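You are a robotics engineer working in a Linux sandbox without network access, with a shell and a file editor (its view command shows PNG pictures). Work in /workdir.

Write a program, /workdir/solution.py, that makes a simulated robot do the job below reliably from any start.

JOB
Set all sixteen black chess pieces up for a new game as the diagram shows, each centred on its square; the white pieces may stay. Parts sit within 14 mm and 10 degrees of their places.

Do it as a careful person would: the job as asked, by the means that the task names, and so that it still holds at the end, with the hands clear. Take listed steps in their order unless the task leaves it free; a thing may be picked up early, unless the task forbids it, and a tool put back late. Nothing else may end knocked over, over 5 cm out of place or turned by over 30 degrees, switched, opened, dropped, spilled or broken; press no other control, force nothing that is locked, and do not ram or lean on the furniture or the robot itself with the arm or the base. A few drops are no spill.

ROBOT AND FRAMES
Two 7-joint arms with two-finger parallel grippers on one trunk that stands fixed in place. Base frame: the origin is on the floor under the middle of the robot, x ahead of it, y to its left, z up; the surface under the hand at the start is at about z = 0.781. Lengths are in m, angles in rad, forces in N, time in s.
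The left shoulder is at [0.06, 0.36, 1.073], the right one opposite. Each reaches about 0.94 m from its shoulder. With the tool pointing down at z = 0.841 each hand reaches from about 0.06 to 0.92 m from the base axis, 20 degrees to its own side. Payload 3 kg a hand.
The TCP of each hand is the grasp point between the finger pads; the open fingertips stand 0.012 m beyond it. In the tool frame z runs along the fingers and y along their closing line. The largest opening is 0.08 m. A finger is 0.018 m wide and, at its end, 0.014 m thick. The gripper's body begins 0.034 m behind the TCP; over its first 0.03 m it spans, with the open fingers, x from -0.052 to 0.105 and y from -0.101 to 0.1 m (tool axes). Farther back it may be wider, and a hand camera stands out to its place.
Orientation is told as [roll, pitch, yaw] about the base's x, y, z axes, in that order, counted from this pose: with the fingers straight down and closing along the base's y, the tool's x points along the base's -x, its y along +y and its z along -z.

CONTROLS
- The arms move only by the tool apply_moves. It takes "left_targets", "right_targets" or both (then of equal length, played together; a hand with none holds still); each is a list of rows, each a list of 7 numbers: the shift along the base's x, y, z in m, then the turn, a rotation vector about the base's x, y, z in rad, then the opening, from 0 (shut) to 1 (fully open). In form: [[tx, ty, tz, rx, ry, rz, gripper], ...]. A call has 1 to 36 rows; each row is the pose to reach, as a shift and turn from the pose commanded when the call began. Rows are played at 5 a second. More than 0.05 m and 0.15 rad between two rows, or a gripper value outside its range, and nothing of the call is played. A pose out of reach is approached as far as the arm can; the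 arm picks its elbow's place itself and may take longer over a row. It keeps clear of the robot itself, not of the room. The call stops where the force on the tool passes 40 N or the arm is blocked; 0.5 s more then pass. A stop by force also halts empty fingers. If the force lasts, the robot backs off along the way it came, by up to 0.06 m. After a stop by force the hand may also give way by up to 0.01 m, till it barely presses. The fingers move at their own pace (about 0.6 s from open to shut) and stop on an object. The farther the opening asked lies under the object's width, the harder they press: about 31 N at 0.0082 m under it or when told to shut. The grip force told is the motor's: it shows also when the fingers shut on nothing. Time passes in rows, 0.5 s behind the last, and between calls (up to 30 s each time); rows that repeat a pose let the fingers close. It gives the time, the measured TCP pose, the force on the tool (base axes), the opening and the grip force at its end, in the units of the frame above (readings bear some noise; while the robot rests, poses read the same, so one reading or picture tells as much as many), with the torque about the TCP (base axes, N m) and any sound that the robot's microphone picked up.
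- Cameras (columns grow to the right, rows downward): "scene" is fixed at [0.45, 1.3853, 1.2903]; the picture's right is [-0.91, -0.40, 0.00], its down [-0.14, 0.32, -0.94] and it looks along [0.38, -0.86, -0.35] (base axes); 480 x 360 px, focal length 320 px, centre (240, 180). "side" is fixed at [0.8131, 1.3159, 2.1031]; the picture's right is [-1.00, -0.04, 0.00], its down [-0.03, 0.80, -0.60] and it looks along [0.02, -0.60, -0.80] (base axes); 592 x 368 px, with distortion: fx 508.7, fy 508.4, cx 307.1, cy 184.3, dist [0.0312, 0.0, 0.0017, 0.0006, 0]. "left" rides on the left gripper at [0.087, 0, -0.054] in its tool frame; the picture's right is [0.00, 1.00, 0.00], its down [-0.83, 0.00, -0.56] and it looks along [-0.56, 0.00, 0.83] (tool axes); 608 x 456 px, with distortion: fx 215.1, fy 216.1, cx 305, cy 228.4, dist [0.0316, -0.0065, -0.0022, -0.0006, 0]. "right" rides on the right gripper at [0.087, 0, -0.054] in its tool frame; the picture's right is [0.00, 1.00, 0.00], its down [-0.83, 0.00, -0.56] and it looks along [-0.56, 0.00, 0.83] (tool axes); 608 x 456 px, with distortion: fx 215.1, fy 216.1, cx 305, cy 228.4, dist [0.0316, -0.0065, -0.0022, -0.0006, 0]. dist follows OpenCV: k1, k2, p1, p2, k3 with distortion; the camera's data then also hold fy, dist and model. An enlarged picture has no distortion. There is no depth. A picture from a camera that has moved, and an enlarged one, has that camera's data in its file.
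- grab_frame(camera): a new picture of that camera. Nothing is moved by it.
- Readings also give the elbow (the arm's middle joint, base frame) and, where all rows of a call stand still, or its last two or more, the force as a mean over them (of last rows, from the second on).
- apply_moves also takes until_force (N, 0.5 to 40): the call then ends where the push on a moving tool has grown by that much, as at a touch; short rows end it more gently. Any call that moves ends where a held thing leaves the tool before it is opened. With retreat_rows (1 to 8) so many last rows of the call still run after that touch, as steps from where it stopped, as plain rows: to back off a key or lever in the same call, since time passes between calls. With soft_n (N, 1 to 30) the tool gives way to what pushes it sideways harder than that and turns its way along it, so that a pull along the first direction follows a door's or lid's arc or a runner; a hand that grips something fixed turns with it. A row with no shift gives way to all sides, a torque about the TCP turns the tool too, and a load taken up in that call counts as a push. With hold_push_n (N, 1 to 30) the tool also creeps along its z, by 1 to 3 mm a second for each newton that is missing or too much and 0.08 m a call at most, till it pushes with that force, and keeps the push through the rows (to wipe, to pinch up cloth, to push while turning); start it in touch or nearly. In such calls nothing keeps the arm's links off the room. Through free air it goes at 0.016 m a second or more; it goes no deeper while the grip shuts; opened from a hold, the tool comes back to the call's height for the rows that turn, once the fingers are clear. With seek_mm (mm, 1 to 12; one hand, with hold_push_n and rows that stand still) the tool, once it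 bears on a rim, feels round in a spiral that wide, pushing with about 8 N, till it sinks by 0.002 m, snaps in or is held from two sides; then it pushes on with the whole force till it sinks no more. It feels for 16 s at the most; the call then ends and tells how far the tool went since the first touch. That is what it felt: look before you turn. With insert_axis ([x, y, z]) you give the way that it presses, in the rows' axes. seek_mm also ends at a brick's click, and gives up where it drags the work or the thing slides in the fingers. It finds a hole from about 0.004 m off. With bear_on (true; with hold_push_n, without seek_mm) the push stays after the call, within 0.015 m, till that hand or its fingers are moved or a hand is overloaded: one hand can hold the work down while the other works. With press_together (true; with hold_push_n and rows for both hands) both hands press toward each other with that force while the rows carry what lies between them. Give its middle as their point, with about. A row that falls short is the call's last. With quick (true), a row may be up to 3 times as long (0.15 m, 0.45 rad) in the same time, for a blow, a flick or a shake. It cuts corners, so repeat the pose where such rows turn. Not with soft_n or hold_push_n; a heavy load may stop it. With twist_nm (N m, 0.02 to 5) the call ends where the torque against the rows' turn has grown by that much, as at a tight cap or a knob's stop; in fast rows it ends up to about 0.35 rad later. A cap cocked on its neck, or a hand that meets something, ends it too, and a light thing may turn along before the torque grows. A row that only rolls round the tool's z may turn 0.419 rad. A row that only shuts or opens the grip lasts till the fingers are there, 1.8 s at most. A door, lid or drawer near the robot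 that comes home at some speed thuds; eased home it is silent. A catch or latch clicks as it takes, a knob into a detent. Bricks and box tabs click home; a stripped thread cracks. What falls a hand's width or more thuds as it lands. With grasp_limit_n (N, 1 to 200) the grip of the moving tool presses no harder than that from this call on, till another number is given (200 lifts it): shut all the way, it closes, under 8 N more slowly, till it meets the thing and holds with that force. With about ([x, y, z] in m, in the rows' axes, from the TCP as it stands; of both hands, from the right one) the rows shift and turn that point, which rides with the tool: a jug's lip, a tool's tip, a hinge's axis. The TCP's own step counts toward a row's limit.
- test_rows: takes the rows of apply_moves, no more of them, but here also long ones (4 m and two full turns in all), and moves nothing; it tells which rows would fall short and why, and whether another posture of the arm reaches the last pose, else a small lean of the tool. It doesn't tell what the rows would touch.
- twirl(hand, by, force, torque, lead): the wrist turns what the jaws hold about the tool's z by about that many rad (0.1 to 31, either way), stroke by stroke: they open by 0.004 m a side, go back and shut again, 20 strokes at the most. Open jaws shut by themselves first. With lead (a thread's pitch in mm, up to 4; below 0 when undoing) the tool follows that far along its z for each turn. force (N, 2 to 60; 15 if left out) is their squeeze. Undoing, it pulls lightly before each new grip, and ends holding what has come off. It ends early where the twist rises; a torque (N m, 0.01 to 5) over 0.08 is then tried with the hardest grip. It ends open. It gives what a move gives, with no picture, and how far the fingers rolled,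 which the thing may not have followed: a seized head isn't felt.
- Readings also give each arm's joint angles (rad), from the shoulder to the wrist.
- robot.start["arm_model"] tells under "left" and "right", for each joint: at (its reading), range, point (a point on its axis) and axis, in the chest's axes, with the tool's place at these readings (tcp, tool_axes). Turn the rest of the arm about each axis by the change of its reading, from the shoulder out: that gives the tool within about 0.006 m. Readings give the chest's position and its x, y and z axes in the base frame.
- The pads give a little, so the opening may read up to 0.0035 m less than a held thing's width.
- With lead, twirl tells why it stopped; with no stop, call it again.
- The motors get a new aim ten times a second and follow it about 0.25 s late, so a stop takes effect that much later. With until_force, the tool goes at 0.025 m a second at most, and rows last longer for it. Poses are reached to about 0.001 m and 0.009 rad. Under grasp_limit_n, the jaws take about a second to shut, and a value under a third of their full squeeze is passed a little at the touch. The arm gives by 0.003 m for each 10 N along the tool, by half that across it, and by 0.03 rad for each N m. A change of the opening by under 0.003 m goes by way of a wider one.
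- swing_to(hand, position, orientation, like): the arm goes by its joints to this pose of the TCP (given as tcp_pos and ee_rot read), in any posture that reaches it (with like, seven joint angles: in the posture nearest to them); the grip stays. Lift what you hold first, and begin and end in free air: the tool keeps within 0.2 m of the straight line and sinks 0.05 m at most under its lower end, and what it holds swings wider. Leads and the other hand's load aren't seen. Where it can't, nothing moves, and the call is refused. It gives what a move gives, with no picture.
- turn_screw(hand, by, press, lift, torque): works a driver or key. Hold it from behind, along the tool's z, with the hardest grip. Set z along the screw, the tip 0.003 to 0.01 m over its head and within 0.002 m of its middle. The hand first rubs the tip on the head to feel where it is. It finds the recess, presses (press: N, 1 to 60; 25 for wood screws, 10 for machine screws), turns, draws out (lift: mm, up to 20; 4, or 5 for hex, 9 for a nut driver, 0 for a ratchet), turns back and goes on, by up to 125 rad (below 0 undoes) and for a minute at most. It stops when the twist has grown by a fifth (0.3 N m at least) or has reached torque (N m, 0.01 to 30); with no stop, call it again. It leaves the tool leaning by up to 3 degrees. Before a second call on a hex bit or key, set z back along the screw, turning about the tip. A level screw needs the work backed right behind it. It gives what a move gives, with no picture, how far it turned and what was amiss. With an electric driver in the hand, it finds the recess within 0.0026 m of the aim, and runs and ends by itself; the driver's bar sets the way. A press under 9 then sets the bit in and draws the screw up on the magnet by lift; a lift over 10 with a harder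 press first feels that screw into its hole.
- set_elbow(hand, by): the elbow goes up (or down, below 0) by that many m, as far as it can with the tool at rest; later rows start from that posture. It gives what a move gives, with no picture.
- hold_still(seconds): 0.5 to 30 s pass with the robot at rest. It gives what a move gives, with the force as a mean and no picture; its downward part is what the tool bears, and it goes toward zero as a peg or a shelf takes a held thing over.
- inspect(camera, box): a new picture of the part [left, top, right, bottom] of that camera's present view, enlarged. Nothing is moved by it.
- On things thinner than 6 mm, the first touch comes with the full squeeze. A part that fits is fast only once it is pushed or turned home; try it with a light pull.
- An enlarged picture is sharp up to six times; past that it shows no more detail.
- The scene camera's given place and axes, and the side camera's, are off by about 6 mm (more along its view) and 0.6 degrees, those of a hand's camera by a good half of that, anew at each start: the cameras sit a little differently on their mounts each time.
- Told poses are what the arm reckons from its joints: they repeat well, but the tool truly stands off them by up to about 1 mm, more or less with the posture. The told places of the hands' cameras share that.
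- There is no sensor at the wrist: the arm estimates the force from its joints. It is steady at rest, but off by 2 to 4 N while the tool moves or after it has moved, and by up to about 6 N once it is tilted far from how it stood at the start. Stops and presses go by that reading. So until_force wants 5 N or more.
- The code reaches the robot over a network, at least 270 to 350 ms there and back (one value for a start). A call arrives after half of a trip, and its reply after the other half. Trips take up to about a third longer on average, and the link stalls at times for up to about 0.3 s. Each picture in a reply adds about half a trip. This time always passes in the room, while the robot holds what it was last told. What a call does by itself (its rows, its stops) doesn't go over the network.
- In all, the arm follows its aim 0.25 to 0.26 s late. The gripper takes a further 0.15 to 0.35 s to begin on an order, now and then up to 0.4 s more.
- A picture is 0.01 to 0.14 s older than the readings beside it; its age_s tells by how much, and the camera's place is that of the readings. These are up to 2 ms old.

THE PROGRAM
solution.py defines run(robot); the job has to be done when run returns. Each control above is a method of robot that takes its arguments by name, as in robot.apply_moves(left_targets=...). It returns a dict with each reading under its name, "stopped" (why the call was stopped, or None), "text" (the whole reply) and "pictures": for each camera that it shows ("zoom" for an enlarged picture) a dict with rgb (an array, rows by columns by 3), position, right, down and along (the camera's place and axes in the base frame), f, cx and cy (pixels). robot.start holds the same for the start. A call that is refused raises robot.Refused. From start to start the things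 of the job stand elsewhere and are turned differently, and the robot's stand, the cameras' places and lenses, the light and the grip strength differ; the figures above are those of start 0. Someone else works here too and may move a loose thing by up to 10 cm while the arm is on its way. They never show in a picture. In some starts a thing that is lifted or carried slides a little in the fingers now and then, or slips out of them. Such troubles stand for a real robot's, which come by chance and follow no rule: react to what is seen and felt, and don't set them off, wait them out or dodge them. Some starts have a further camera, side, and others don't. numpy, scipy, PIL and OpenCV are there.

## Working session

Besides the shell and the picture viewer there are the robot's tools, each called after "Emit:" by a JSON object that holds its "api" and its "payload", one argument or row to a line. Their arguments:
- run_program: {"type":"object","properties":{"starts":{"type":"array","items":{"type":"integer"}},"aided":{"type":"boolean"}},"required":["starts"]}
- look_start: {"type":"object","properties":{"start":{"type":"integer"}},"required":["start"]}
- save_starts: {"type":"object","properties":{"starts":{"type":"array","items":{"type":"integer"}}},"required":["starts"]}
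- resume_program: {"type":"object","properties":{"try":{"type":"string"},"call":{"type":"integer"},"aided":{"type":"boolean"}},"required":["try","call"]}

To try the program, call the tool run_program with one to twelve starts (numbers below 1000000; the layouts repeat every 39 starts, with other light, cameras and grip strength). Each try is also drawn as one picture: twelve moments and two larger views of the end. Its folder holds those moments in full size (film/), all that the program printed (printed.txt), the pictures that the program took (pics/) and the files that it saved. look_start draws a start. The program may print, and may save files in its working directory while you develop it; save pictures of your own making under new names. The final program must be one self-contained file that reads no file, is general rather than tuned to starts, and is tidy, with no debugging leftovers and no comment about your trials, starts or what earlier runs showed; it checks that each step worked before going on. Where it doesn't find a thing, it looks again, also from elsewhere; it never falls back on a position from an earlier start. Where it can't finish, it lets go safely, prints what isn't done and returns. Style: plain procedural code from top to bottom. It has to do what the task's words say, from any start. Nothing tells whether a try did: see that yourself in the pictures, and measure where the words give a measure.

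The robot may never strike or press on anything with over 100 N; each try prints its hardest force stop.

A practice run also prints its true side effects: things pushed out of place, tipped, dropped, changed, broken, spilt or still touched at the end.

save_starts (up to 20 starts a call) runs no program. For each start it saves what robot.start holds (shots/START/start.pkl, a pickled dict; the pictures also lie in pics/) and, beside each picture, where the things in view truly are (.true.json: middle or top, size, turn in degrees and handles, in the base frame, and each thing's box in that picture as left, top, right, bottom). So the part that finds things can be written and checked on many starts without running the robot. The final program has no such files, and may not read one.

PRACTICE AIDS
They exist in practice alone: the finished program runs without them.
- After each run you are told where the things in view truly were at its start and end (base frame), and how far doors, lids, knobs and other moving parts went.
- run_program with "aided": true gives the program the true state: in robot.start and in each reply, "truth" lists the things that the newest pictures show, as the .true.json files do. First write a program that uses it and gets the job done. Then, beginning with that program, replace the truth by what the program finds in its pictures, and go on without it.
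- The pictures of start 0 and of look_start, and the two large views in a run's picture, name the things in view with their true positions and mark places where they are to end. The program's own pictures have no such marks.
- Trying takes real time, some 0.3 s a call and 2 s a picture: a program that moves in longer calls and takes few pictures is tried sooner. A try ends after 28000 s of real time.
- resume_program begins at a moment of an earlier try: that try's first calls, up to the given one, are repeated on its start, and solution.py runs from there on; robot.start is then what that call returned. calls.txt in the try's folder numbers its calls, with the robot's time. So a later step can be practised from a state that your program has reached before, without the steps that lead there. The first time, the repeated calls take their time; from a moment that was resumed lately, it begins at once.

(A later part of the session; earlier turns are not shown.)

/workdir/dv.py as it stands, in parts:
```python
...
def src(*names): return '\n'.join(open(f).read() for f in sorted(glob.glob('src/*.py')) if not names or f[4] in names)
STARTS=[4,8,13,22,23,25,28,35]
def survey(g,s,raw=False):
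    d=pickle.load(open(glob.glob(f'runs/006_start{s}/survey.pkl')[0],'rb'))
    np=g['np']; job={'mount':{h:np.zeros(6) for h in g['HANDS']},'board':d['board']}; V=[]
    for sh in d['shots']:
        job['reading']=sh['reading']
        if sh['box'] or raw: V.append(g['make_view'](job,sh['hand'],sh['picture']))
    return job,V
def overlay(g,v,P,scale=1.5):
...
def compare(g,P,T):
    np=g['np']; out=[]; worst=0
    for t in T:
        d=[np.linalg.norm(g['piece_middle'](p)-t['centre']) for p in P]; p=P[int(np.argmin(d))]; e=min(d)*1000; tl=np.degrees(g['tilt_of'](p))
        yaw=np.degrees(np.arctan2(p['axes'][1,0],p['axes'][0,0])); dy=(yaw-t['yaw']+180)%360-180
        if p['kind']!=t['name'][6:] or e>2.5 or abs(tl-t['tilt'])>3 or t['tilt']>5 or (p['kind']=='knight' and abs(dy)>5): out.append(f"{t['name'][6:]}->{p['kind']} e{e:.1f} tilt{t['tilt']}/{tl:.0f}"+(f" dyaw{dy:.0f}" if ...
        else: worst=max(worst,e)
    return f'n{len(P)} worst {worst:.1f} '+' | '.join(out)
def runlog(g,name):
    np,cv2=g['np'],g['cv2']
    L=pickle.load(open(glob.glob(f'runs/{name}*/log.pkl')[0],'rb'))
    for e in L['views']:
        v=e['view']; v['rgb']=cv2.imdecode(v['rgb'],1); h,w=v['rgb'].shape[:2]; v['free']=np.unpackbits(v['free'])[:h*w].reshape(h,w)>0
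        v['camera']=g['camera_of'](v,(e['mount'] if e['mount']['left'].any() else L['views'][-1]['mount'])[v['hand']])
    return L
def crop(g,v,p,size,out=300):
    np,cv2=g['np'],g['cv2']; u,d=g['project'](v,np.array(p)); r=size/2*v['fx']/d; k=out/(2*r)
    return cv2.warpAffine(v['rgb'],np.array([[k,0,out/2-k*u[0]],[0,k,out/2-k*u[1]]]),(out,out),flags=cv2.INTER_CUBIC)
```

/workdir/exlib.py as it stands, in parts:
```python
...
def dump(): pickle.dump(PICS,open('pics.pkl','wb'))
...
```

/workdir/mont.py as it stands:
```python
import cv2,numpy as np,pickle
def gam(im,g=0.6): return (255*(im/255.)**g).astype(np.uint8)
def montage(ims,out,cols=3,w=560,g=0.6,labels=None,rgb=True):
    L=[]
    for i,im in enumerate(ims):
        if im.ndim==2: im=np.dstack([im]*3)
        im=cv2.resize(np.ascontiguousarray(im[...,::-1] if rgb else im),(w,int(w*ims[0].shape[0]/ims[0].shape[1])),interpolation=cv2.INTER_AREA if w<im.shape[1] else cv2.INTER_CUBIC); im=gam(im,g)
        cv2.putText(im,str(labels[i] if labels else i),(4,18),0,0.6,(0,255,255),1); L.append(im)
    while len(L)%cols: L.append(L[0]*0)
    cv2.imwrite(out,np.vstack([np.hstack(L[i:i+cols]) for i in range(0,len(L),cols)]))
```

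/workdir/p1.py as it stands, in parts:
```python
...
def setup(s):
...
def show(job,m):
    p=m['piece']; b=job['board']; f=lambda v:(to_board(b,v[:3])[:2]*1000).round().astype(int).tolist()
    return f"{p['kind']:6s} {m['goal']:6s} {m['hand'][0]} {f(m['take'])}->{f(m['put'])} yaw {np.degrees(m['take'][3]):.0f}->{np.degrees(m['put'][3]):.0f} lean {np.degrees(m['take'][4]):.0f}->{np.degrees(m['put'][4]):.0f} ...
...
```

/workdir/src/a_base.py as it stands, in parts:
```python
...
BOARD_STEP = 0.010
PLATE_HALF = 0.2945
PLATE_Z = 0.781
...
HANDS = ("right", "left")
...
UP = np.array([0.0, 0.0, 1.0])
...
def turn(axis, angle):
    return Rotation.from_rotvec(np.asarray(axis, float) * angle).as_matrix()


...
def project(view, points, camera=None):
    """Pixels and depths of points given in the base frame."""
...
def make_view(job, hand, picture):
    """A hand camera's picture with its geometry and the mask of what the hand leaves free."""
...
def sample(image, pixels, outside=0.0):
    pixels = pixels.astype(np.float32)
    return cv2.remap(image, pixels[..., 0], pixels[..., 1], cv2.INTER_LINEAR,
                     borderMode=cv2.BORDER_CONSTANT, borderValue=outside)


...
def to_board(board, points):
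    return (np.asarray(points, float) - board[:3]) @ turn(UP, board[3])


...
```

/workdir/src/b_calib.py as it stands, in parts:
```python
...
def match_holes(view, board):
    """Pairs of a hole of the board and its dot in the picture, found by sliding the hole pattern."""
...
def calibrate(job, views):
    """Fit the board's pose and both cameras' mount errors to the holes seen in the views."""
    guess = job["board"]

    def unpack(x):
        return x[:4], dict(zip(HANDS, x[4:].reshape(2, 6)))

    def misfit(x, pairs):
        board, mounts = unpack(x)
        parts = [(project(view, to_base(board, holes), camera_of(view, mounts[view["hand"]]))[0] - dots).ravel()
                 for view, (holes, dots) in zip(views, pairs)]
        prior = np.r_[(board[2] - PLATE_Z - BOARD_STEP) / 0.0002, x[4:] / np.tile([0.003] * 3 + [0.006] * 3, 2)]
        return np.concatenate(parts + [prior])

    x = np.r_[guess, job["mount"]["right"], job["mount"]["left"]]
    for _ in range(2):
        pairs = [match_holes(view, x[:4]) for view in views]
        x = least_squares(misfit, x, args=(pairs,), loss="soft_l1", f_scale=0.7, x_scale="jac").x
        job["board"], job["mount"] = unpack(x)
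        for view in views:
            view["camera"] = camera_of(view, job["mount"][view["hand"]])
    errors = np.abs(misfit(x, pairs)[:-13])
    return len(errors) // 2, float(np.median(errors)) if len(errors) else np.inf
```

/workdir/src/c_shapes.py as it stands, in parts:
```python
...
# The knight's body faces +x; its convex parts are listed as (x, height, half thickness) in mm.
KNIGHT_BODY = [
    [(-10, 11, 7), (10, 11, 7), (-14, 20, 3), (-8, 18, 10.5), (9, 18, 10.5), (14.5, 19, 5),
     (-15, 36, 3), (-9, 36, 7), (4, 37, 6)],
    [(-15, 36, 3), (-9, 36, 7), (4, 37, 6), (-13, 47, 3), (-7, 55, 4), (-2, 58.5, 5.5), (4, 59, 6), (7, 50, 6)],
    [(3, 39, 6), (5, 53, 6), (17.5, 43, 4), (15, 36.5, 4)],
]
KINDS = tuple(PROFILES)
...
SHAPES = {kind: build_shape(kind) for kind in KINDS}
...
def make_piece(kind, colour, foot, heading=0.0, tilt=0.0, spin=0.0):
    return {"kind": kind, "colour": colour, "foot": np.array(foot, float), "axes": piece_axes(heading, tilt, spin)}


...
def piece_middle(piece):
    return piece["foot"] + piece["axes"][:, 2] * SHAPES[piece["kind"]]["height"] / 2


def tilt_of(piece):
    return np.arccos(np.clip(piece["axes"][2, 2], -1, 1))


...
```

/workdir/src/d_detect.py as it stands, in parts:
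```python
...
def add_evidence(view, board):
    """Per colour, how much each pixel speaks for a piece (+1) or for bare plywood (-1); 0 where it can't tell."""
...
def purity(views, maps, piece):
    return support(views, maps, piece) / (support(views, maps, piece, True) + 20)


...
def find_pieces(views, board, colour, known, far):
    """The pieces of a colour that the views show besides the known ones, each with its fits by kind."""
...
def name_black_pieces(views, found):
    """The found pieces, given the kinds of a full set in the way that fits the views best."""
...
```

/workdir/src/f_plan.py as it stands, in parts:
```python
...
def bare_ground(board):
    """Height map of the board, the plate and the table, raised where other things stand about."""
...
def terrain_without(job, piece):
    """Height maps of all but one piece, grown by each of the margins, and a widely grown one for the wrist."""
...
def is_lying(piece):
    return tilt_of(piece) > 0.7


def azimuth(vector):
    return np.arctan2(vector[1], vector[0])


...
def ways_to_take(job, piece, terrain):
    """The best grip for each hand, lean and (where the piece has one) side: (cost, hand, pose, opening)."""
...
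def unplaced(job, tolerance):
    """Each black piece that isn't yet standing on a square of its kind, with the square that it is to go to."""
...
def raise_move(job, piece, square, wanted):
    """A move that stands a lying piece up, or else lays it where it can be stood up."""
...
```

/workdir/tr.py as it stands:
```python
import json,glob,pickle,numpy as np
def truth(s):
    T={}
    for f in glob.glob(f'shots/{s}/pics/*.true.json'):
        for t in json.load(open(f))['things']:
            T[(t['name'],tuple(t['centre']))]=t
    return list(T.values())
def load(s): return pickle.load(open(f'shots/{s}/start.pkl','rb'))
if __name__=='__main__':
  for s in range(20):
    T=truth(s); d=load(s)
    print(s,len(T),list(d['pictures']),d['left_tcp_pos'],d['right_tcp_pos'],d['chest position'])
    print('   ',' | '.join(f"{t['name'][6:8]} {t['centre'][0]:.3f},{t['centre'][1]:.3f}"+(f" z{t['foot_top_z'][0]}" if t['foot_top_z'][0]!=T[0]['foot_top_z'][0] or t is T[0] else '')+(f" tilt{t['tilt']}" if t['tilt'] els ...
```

View /workdir/v/holes.png

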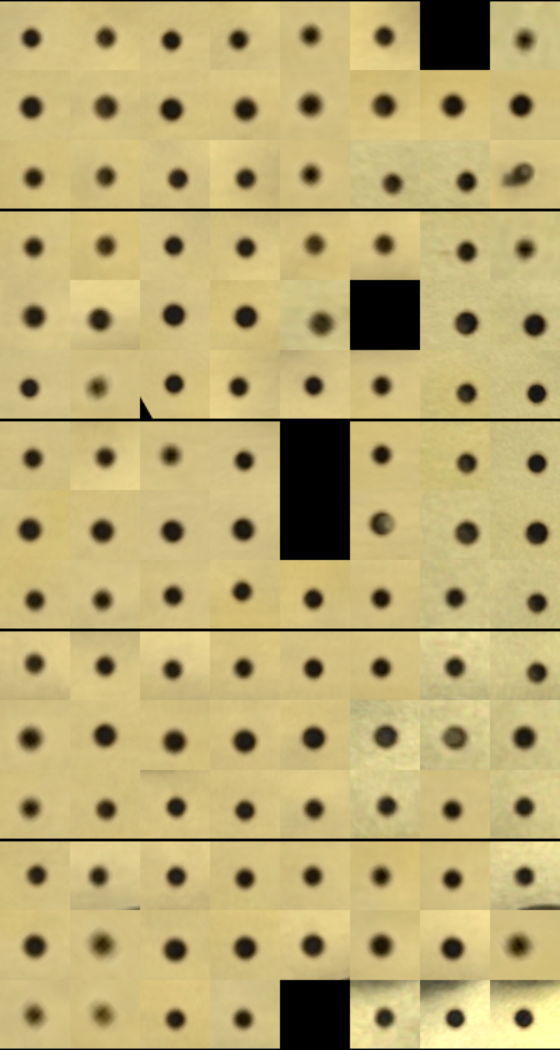

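```bash
cd /workdir; cat > t13.py <<'EOF'
from dv import *
exec(src('a','b','c','d','e','f'))
L=runlog(globals(),'007_start0'); E=L['views']
X,Y,Z=np.meshgrid(np.arange(-22,24.),np.arange(-17,18.),np.arange(0,64.),indexing='ij'); G=np.stack([X,Y,Z],-1)/1000
neg=np.zeros(X.shape); cnt=np.zeros(X.shape)
def acc(v,c,yaw,off):
    global neg,cnt
    A=turn(UP,np.radians(yaw)); foot=np.array([c[0],c[1],0.791])-A[:,0]*0.0015+off
    u,d=project(v,(foot+G@A.T).reshape(X.shape[0],-1,3)); e=sample(v['black'],u).reshape(X.shape)
    if d.min()<0.03: return
    w=0.04/d.mean()**2; neg+=w*(e<-0.2); cnt+=w*(abs(e)>0.2)
for k,e in enumerate(E):
    v=e['view']; add_evidence(v,E[8]['board'])
    if 'load' in e and k in(18,27): continue
    if k<=17: acc(v,(0.704,-0.085),-8,0)
    if k>=19: acc(v,(0.611,-0.082),98,0)
    if k<=26: acc(v,(0.78,0.263),-155,0)
    if k>=28: acc(v,(0.611,0.187),90,0)
for s in STARTS:
    job,V=survey(globals(),s); calibrate(job,V); b=job['board']; off=np.r_[b[:2]-np.round(b[:2]*20)/20,0]
    for v in V:
        add_evidence(v,b)
        for t in truth(s):
            if 'knight' in t['name'] and t['tilt']==0: acc(v,t['centre'],t['yaw'],off)
f=1-neg/(cnt+1e-6); np.save('knight.npy',f)
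def im(a): return cv2.applyColorMap(cv2.resize((np.clip((a-0.6)/0.4,0,1)*255).astype(np.uint8),None,fx=8,fy=8,interpolation=0),cv2.COLORMAP_JET)
a=im(f[:,17].T[::-1]); c=im(f[20].T[::-1])
sl=[im(f[:,:,z].T) for z in (4,14,20,28,36,42,48,54)]
top=np.hstack([a,c]); g=np.vstack([np.hstack(sl[:4]),np.hstack(sl[4:])])
K=make_piece('knight','black',(0,0,0))
for part in np.split(SHAPES['knight']['points'],SHAPES['knight']['splits']):
    cv2.polylines(top,[cv2.convexHull((np.c_[part[:,0]*1000+22.5,63.5-part[:,2]*1000]*8).astype(np.int32))],True,(255,255,255))
    cv2.polylines(top,[cv2.convexHull((np.c_[part[:,1]*1000+46+17.5,63.5-part[:,2]*1000]*8).astype(np.int32))],True,(255,255,255))
out=np.zeros((512+560,1472,3),np.uint8); out[:512,:top.shape[1]]=top; out[512:]=g
P=pickle.load(open('runs/005_start9/pics.pkl','rb')); print([(i,p['tag'],p['cam']) for i,p in enumerate(P)])
out[:512,700:700+685]=cv2.resize(gam(E[39]['view']['rgb'],0.45)[...,::-1],(685,512))
cv2.imwrite('v/kn.png',out)
ks=[17,20,22,26,35,36,37,42,43,45,54,55]
montage([E[k]['view']['rgb'] for k in ks],'v/kn2.png',4,480,labels=ks,g=0.45)
EOF
python t13.py
```

```text
[(0, 'board', 'right'), (1, 'board', 'right'), (2, 'board', 'right'), (3, 'board', 'right'), (4, 'board', 'right'), (5, 'board', 'right'), (6, 'board', 'right'), (7, 'board', 'right'), (8, 'low', 'right'), (9, 'black bishop', 'right'), (10, 'black queen', 'right'), (11, 'black king', 'right'), (12, 'black bishop', 'right'), (13, 'black knight', 'right'), (14, 'black rook', 'right'), (15, 'low', 'right'), (16, 'black bishop', 'right'), (17, 'black queen', 'right'), (18, 'black king', 'right'), (19, 'black bishop', 'right'), (20, 'black knight', 'right'), (21, 'black rook', 'right'), (22, 'black pawn', 'right'), (23, 'black pawn', 'right'), (24, 'hand',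 'right'), (25, 'finger', 'right'), (26, 'hand', 'right'), (27, 'finger', 'right'), (28, 'hand', 'right'), (29, 'finger', 'right'), (30, 'hand', 'right'), (31, 'finger', 'right'), (32, 'hand', 'right'), (33, 'finger', 'right'), (34, 'hand', 'right'), (35, 'finger', 'right')]
```

View /workdir/v/kn.png

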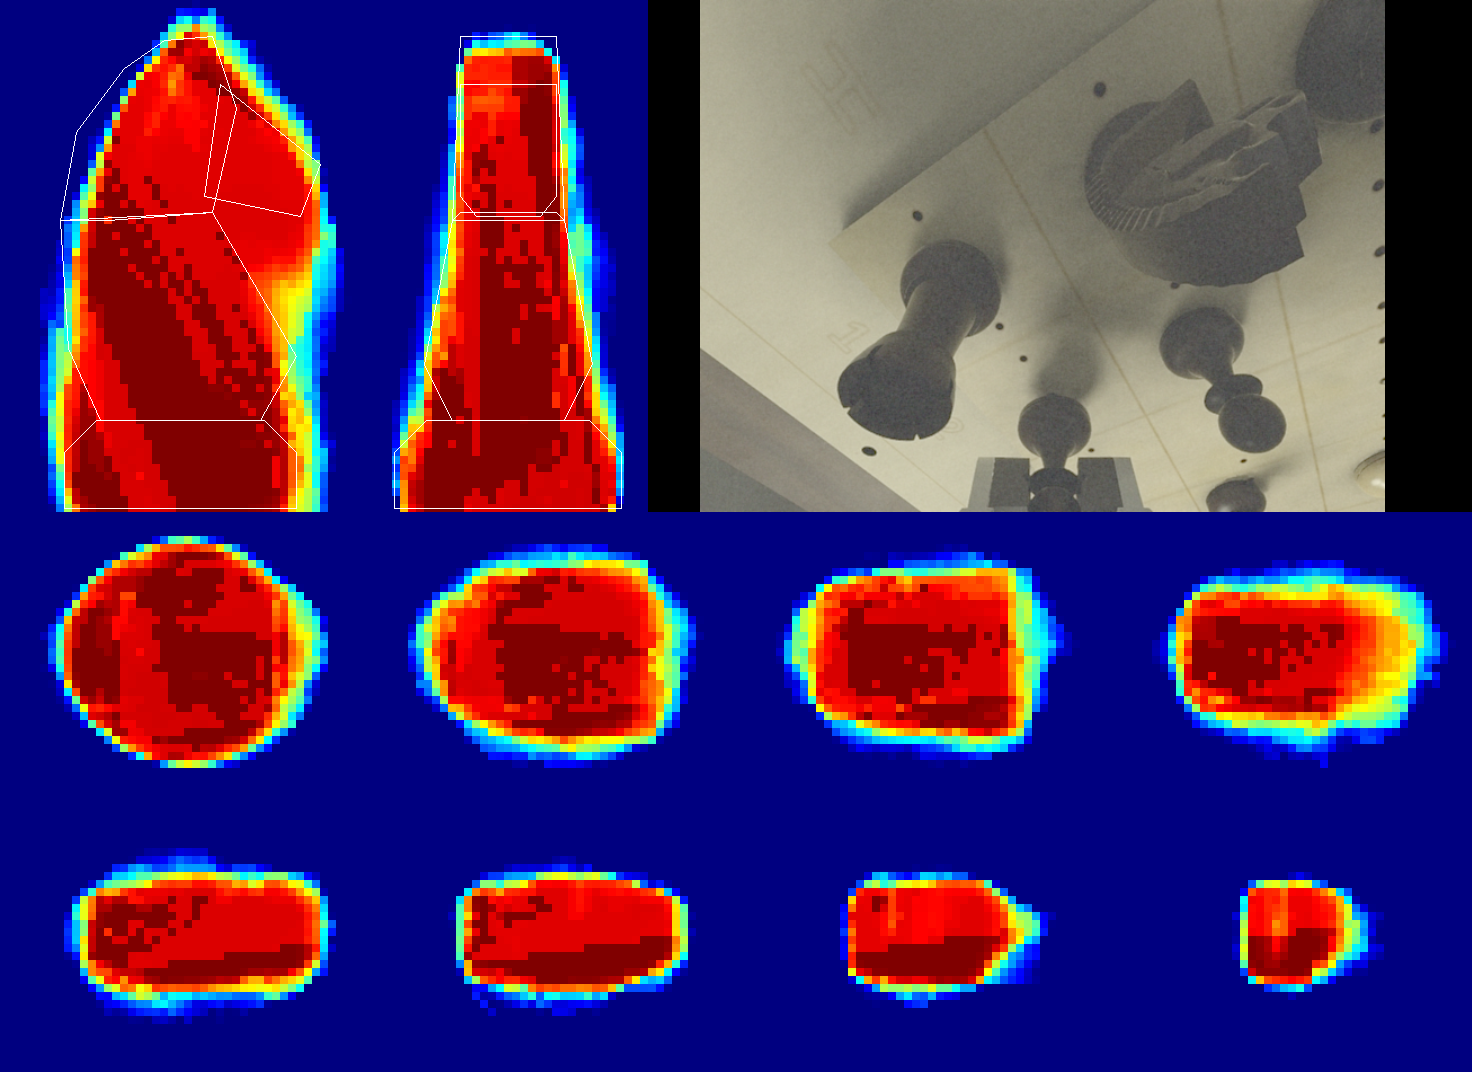

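```bash
cd /workdir; python - <<'EOF'
s=open('src/c_shapes.py').read()
a=s.index('KNIGHT_BODY = ['); b=s.index('KINDS = ')
s=s[:a]+'''KNIGHT_BODY = [
    [(-10, 11, 6), (-5, 11, 10.5), (10, 11, 11), (13.5, 20, 10), (-12, 20, 8.5), (-14, 22, 5), (-13, 35, 6.5), (3, 36, 7)],
    [(-13, 35, 6.5), (3, 36, 7), (-9, 48, 6.3), (-4, 55, 6), (1, 59, 5.5), (4, 58, 5.5), (6, 51, 6.3)],
    [(2, 38, 7), (5, 52, 6.3), (17, 42, 4.5), (17.5, 36, 5), (13, 32, 5.5)],
]
'''+s[b:]
open('src/c_shapes.py','w').write(s)
s=open('src/b_calib.py').read()
s=s.replace('''    guess = job["board"]

    def unpack(x):
        return x[:4], dict(zip(HANDS, x[4:].reshape(2, 6)))
''','''
    def unpack(x):
        return np.array([x[0], x[1], PLATE_Z + BOARD_STEP, x[2]]), dict(zip(HANDS, x[3:].reshape(2, 6)))
''').replace('''        prior = np.r_[(board[2] - PLATE_Z - BOARD_STEP) / 0.0002, x[4:] / np.tile([0.003] * 3 + [0.006] * 3, 2)]
        return np.concatenate(parts + [prior])

    x = np.r_[guess, job["mount"]["right"], job["mount"]["left"]]
''','''        return np.concatenate(parts + [x[3:] / np.tile([0.003] * 3 + [0.006] * 3, 2)])

    x = np.r_[job["board"][[0, 1, 3]], job["mount"]["right"], job["mount"]["left"]]
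''').replace("match_holes(view, x[:4])","match_holes(view, job[\"board\"])").replace("[:-13]","[:-12]")
open('src/b_calib.py','w').write(s)
EOF
cat > t14.py <<'EOF'
from dv import *
exec(src('a','b','c','d','e','f'))
P=pickle.load(open('runs/005_start9/pics.pkl','rb')); ims=[]
for k in (13,20):
    p=P[k]; job={'reading':p['reading'],'mount':{h:np.zeros(6) for h in HANDS}}; v=make_view(job,'right',p)
    t=min([t for t in truth(9) if 'knight' in t['name']],key=lambda t:t['centre'][1])
    A=turn(UP,np.radians(t['yaw'])); pc=make_piece('knight','black',np.r_[t['centre'][:2],0.791]-0.0015*A[:,0],spin=np.radians(t['yaw']))
    ims.append(overlay(globals(),v,[pc],1))
L=runlog(globals(),'007_start0'); E=L['views']
for k in (17,22,26,39,42,45,54):
    ims.append(overlay(globals(),E[k]['view'],[make_piece('knight','black',np.r_[c,0.791]-0.0015*turn(UP,np.radians(y))[:,0],spin=np.radians(y)) for c,y in ([((0.704,-0.085),-8)] if k<=17 else [((0.611,-0.082),98)])+([((0.78,0.263),-155)] if k<=26 else [((0.611,0.187),90)])],1))
montage(ims,'v/kn2.png',3,608,g=0.8)
EOF
python t14.py
```

```text
(no output)
```

View /workdir/v/kn2.png

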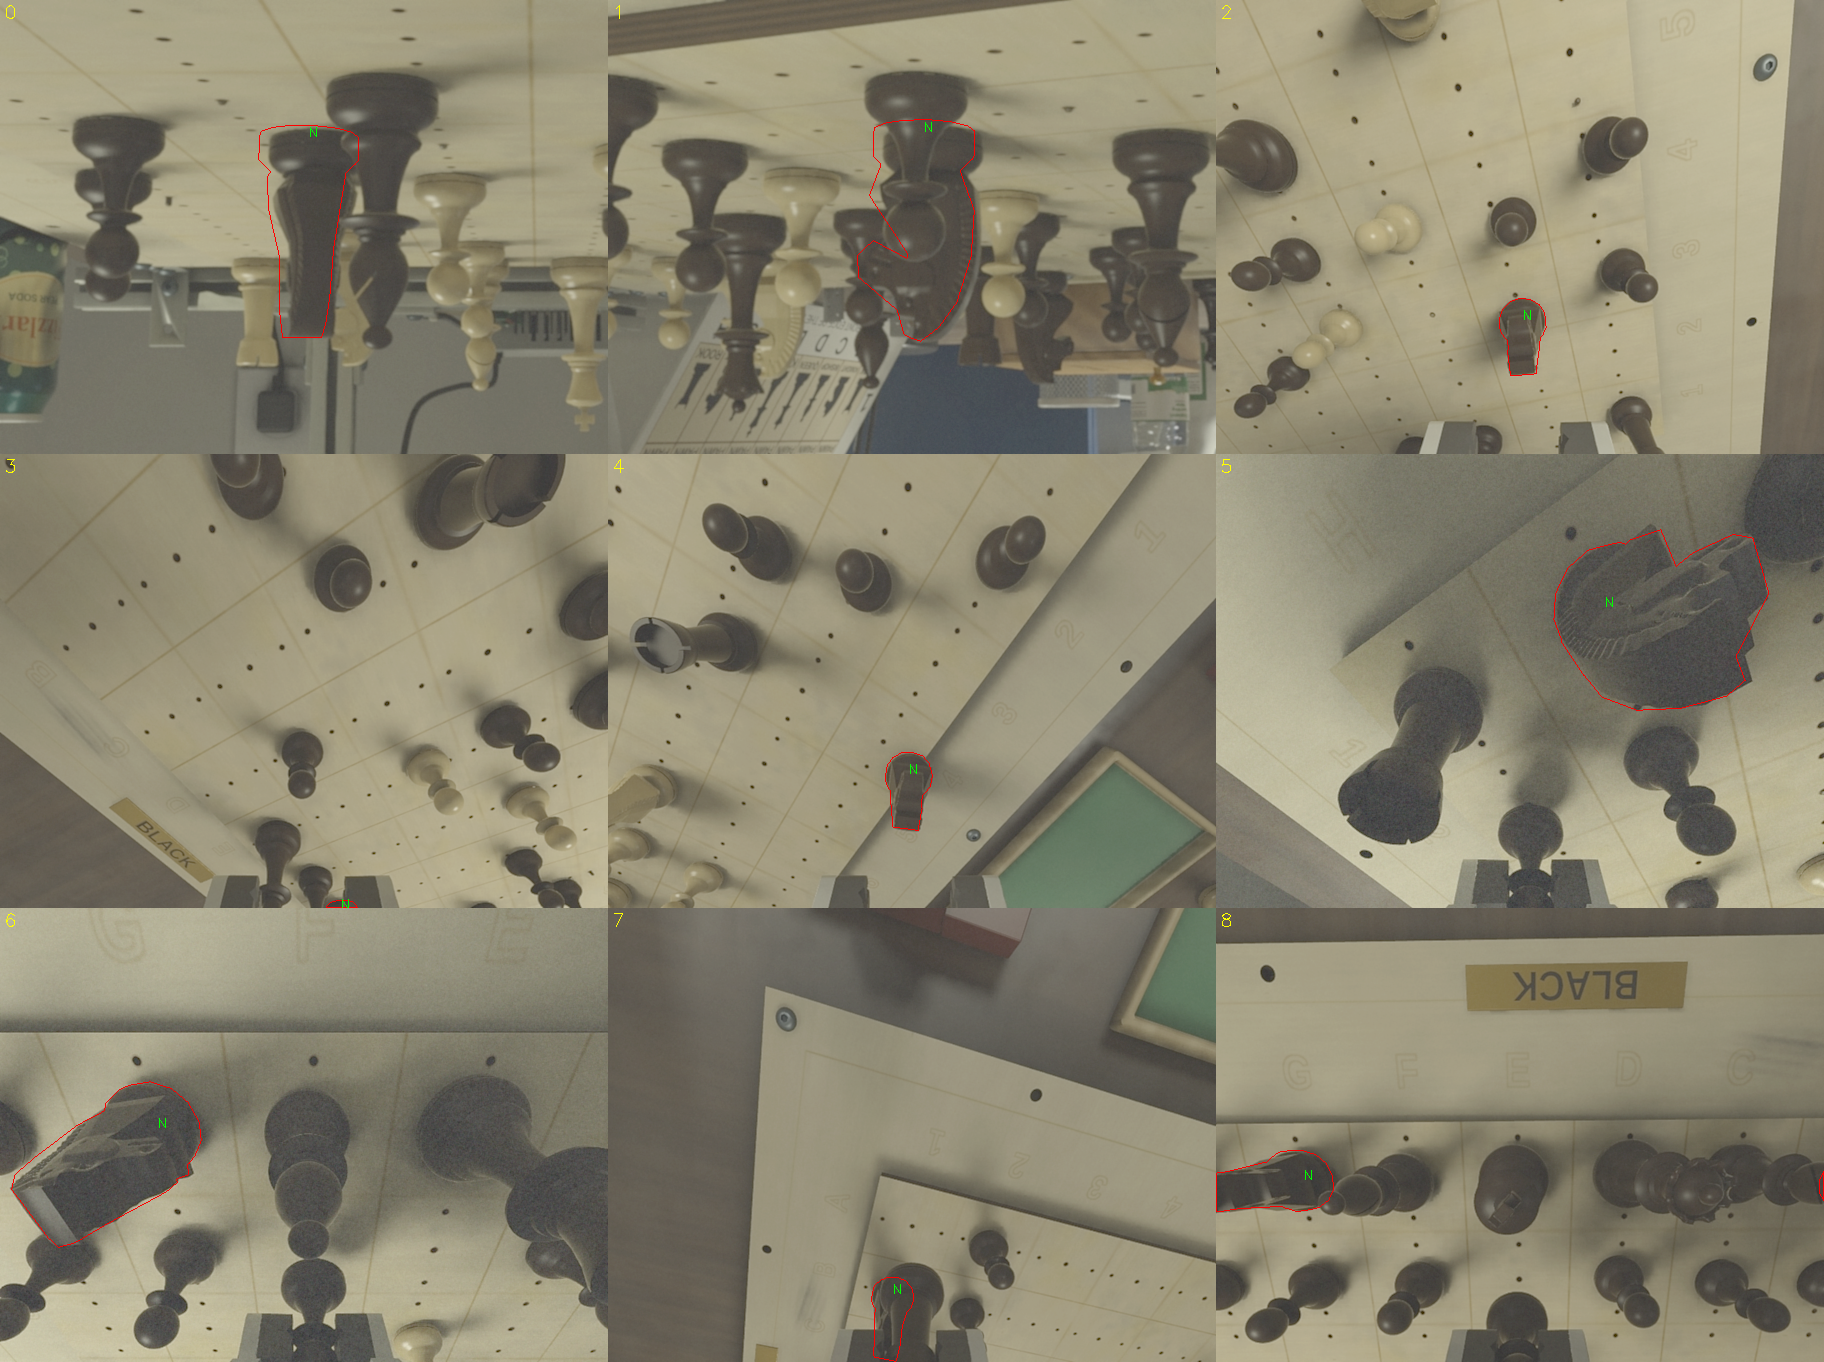

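```bash
cd /workdir; cat > t5.py <<'EOF'
from dv import *
exec(src('a','b','c','d','e','f'))
np.set_printoptions(suppress=True,linewidth=200,precision=3)
for s in map(int,sys.argv[1:]):
    job,V=survey(globals(),s); calibrate(job,V); b=job['board']; t=time.time()
    for v in V: add_evidence(v,b)
    F=find_pieces(V,b,'black',[],PLATE_HALF); P=name_black_pieces(V,F); t2=time.time()
    W=[p for p,_ in find_pieces(V,b,'white',P,0.165)]
    off=np.r_[b[:2]-np.round(b[:2]*20)/20,0]
    print(s,len(F),compare(globals(),[dict(p,foot=p['foot']-off) for p in P],truth(s)),'t',round(t2-t,1))
    pickle.dump((b,P+W),open(f'v/det{s}.pkl','wb'))
EOF
(python t5.py 4 8 13 22 > /tmp/a.txt & python t5.py 23 25 28 35 > /tmp/b.txt; wait); cat /tmp/a.txt /tmp/b.txt
cat > p2.py <<'EOF'
from p1 import *
for s in map(int,sys.argv[1:]):
    job=setup(s)
    if glob.glob(f'v/det{s}.pkl'): job['board'],job['pieces']=pickle.load(open(f'v/det{s}.pkl','rb')); job['ground']=bare_ground(job['board'])
    for p in job['pieces']:
        if is_lying(p):
            T=terrain_without(job,p); W=ways_to_take(job,p,T)
            print(s,p['kind'],to_board(job['board'],p['foot'])*1000,'az',round(np.degrees(azimuth(p['axes'][:,2]))),'tilt',round(np.degrees(tilt_of(p))),'x',p['axes'][:,0])
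            print('    ',[(w['hand'][0],*np.degrees(w['poses'][0,3:]).round().astype(int).tolist(),round(float(w['costs'].min()),1),round(w['opening']*1000)) for w in W])
            todo=unplaced(job,0.007); sq=[q for x,q in todo if x is p][0]
            m=raise_move(job,p,sq,[q for _,q in todo]); print('    ',m and show(job,m))
EOF
python p2.py 4 13 22 23 25 28 5 20 30
```

```text
4 17 n16 worst 2.4 knight->knight e1.1 tilt0/0 dyaw14 | king->pawn e31.8 tilt97/31 | knight->knight e4.3 tilt0/0 dyaw-13 | pawn->king e17.0 tilt99/97 | pawn->pawn e3.1 tilt0/0 t 13.0
8 16 n16 worst 2.1 knight->knight e2.6 tilt0/0 dyaw12 | knight->knight e2.8 tilt0/0 dyaw-7 | pawn->pawn e2.7 tilt0/0 t 10.3
13 16 n16 worst 2.4 knight->knight e15.9 tilt92/24 dyaw-141 | knight->knight e4.3 tilt0/0 dyaw-8 | pawn->pawn e2.8 tilt0/0 t 10.8
22 16 n16 worst 2.0 knight->knight e3.0 tilt0/0 dyaw-1 | king->pawn e34.4 tilt97/0 | pawn->pawn e2.7 tilt99/104 | pawn->king e9.6 tilt99/97 t 13.7
23 16 n16 worst 1.8 knight->knight e3.0 tilt99/96 dyaw-166 | bishop->pawn e11.0 tilt0/0 | knight->knight e3.6 tilt0/0 dyaw-0 | pawn->bishop e11.3 tilt99/94 t 17.4
25 17 n16 worst 1.6 knight->knight e2.7 tilt0/0 dyaw10 | king->king e3.6 tilt108/99 | knight->knight e0.6 tilt0/0 dyaw13 | rook->rook e15.5 tilt95/33 | pawn->pawn e3.3 tilt99/103 | pawn->knight e65.8 tilt0/0 dyaw-122 t 18.9
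28 16 n16 worst 1.8 knight->knight e3.8 tilt0/0 dyaw-5 | pawn->pawn e2.1 tilt12/11 | pawn->pawn e2.8 tilt99/102 t 9.4
35 16 n16 worst 2.4 knight->knight e3.4 tilt0/0 dyaw-1 | knight->knight e3.2 tilt0/0 dyaw-10 | rook->rook e2.7 tilt0/0 | pawn->pawn e2.4 tilt14/14 t 9.3
4 king [-66.681 316.487   5.509] az -90 tilt 97 x [ 0.     0.122 -0.993]
     [('l', -90, 0, 0.8, 32), ('l', 90, 0, 1.8, 32)]
     None
22 king [ -81.397 -315.782    5.498] az 89 tilt 97 x [ 0.077 -0.122 -0.99 ]
     [('r', 89, 0, 0.3, 32)]
     None
22 pawn [-90.129 241.417   3.711] az 86 tilt 104 x [ 0.088 -0.255 -0.963]
     [('l', -94, 0, 1.0, 29), ('l', 86, 0, 1.8, 29)]
     pawn   lie    l [-88, 274]->[-147, 189] yaw -94->0 lean 0->0 open 29 cost 11.7
23 knight [ -2.613 249.167   2.902] az 105 tilt 96 x [0.391 0.192 0.9  ]
     []
     None
23 bishop [-104.171 -242.164    1.164] az -86 tilt 94 x [-0.174  0.059 -0.983]
     [('r', 94, 0, 0.6, 28), ('r', -86, 0, 1.1, 28)]
     bishop lie    r [-101, -292]->[-272, -81] yaw 94->0 lean 0->0 open 28 cost 11.5
25 king [-256.163   99.442    3.028] az 172 tilt 99 x [ 0.143 -0.146 -0.979]
     [('r', -8, 0, 0.6, 31), ('r', 172, 0, 1.1, 31), ('r', 172, -25, 3.0, 31), ('r', 172, -35, 3.1, 31), ('r', 172, -42, 3.3, 31), ('r', 172, -48, 3.7, 32)]
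     king   stand  r [-325, 109]->[-204, -23] yaw 172->165 lean -48->39 open 32 cost 5.9
25 pawn [ -50.378 -236.089    3.32 ] az -86 tilt 103 x [ 0.018  0.225 -0.974]
     [('r', 94, 0, 0.3, 29)]
     pawn   lie    r [-48, -269]->[-267, -135] yaw 94->0 lean 0->0 open 29 cost 16.4
28 pawn [-115.946 -239.311    2.673] az -87 tilt 102 x [ 0.344  0.204 -0.917]
     [('r', 93, 0, 0.7, 29), ('r', -87, 0, 1.9, 29)]
     pawn   lie    r [-114, -273]->[-267, 135] yaw 93->-0 lean 0->0 open 29 cost 9.2
5 pawn [-97.271 239.39    2.975] az 84 tilt 99 x [-0.995  0.105 -0.   ]
     [('l', -96, 0, 1.0, 29), ('l', 84, 0, 5.1, 29)]
     pawn   lie    l [-94, 273]->[-267, 81] yaw -96->0 lean 0->0 open 29 cost 11.9
5 pawn [  15.838 -237.149    2.975] az -114 tilt 99 x [ 0.914 -0.407 -0.   ]
     []
     None
20 king [-237.639  167.201    7.29 ] az -173 tilt 97 x [ 0.122 -0.993 -0.   ]
     []
     None
20 pawn [ -49.835 -243.776    2.975] az -57 tilt 99 x [ 0.839  0.545 -0.   ]
     [('r', 123, 0, 0.3, 29), ('r', -57, 0, 3.7, 29)]
     pawn   lie    r [-32, -272]->[-267, -81] yaw 123->0 lean 0->0 open 29 cost 11.8
30 rook [-245.478  -39.015    4.331] az -153 tilt 95 x [ 0.454 -0.891 -0.   ]
     [('l', 27, 0, 1.3, 34), ('l', -153, 0, 1.5, 34), ('r', 27, 0, 1.7, 34), ('l', -153, -25, 2.0, 34), ('l', -153, -35, 2.3, 34), ('l', -153, -42, 2.8, 34), ('r', 207, 0, 2.9, 34), ('l', -153, -48, 3.4, 34)]
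     rook   stand  l [-288, -61]->[-259, -83] yaw -153->-150 lean -42->40 open 34 cost 5.0
30 pawn [-84.622 249.877   2.975] az 128 tilt 99 x [-0.788 -0.616 -0.   ]
     []
     None
```

```bash
cd /workdir; cat > t15.py <<'EOF'
from dv import *
exec(src('a','b','c','d','e','f'))
ims=[];lab=[]
for s in map(int,sys.argv[1:]):
    job,V=survey(globals(),s); calibrate(job,V); b=job['board']
    for v in V: add_evidence(v,b)
    F=find_pieces(V,b,'black',[],PLATE_HALF); P=[p for p,_ in F]
    for t in truth(s):
        if t['tilt']>30:
            for p,fits in F:
                if np.linalg.norm(piece_middle(p)-t['centre'])<0.05: print(s,t['name'],{k[:2]+k[-1]:(int(g),int(np.degrees(tilt_of(q)))) for k,(q,g) in fits.items()},round(purity(V,[v['black'] for v in V],p),2))
            ks=[k for k,v in enumerate(V) if (np.abs(project(v,np.array(t['centre']))[0]-(304,210))<(304,210)).all()][:4]
            for k in ks+[None]*(4-len(ks)):
                if k is None: ims+= [np.zeros((300,300,3),np.uint8)]*2; lab+=['']*2; continue
                v=V[k]; e=((v['black']+1)*127).astype(np.uint8)
                ims.append(crop(globals(),dict(v,rgb=gam(v['rgb'])),t['centre'],0.13)); ims.append(crop(globals(),dict(v,rgb=overlay(globals(),dict(v,rgb=np.dstack([e]*3)),P,1)),t['centre'],0.13)); lab+=[f'{s} v{k}','']
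montage(ims,'v/ly.png',8,235,labels=lab,g=1)
EOF
python t15.py 4 22 13 25
```

```text
4 black king {'pan': (4650, 0), 'rok': (3172, 0), 'knt': (3929, 0), 'bip': (3846, 0), 'qun': (2626, 0), 'kig': (2279, 0)} 0.74
4 black pawn {'pan': (3546, 105), 'rok': (2645, 90), 'knt': (2237, 94), 'bip': (2761, 98), 'qun': (2357, 94), 'kig': (2215, 97)} 0.87
22 black king {'pan': (3684, 0), 'rok': (2263, 0), 'knt': (2947, 0), 'bip': (2828, 0), 'qun': (898, 0), 'kig': (232, 0)} 0.77
22 black pawn {'pan': (2817, 104), 'rok': (2198, 94), 'knt': (1786, 96), 'bip': (2301, 94), 'qun': (1912, 96), 'kig': (1679, 97)} 0.87
22 black pawn {'pan': (3374, 99), 'rok': (2899, 92), 'knt': (2444, 94), 'bip': (2958, 90), 'qun': (2521, 89), 'kig': (2289, 96)} 0.9
13 black knight {'pan': (2603, 0), 'rok': (2687, 0), 'knt': (2944, 0), 'bip': (2828, 0), 'qun': (2774, 0), 'kig': (2713, 0)} 0.73
25 black king {'pan': (5637, 129), 'rok': (6745, 106), 'knt': (6832, 101), 'bip': (6410, 102), 'qun': (7065, 101), 'kig': (7161, 99)} 0.93
25 black rook {'pan': (4391, 0), 'rok': (3468, 0), 'knt': (3868, 0), 'bip': (3884, 0), 'qun': (3621, 0), 'kig': (3358, 0)} 0.78
25 black rook {'pan': (3298, 0), 'rok': (2619, 0), 'knt': (2674, 0), 'bip': (2951, 0), 'qun': (2509, 0), 'kig': (2058, 0)} 0.77
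25 black pawn {'pan': (3610, 104), 'rok': (2806, 97), 'knt': (1850, 95), 'bip': (2910, 96), 'qun': (2365, 99), 'kig': (2276, 96)} 0.88
```

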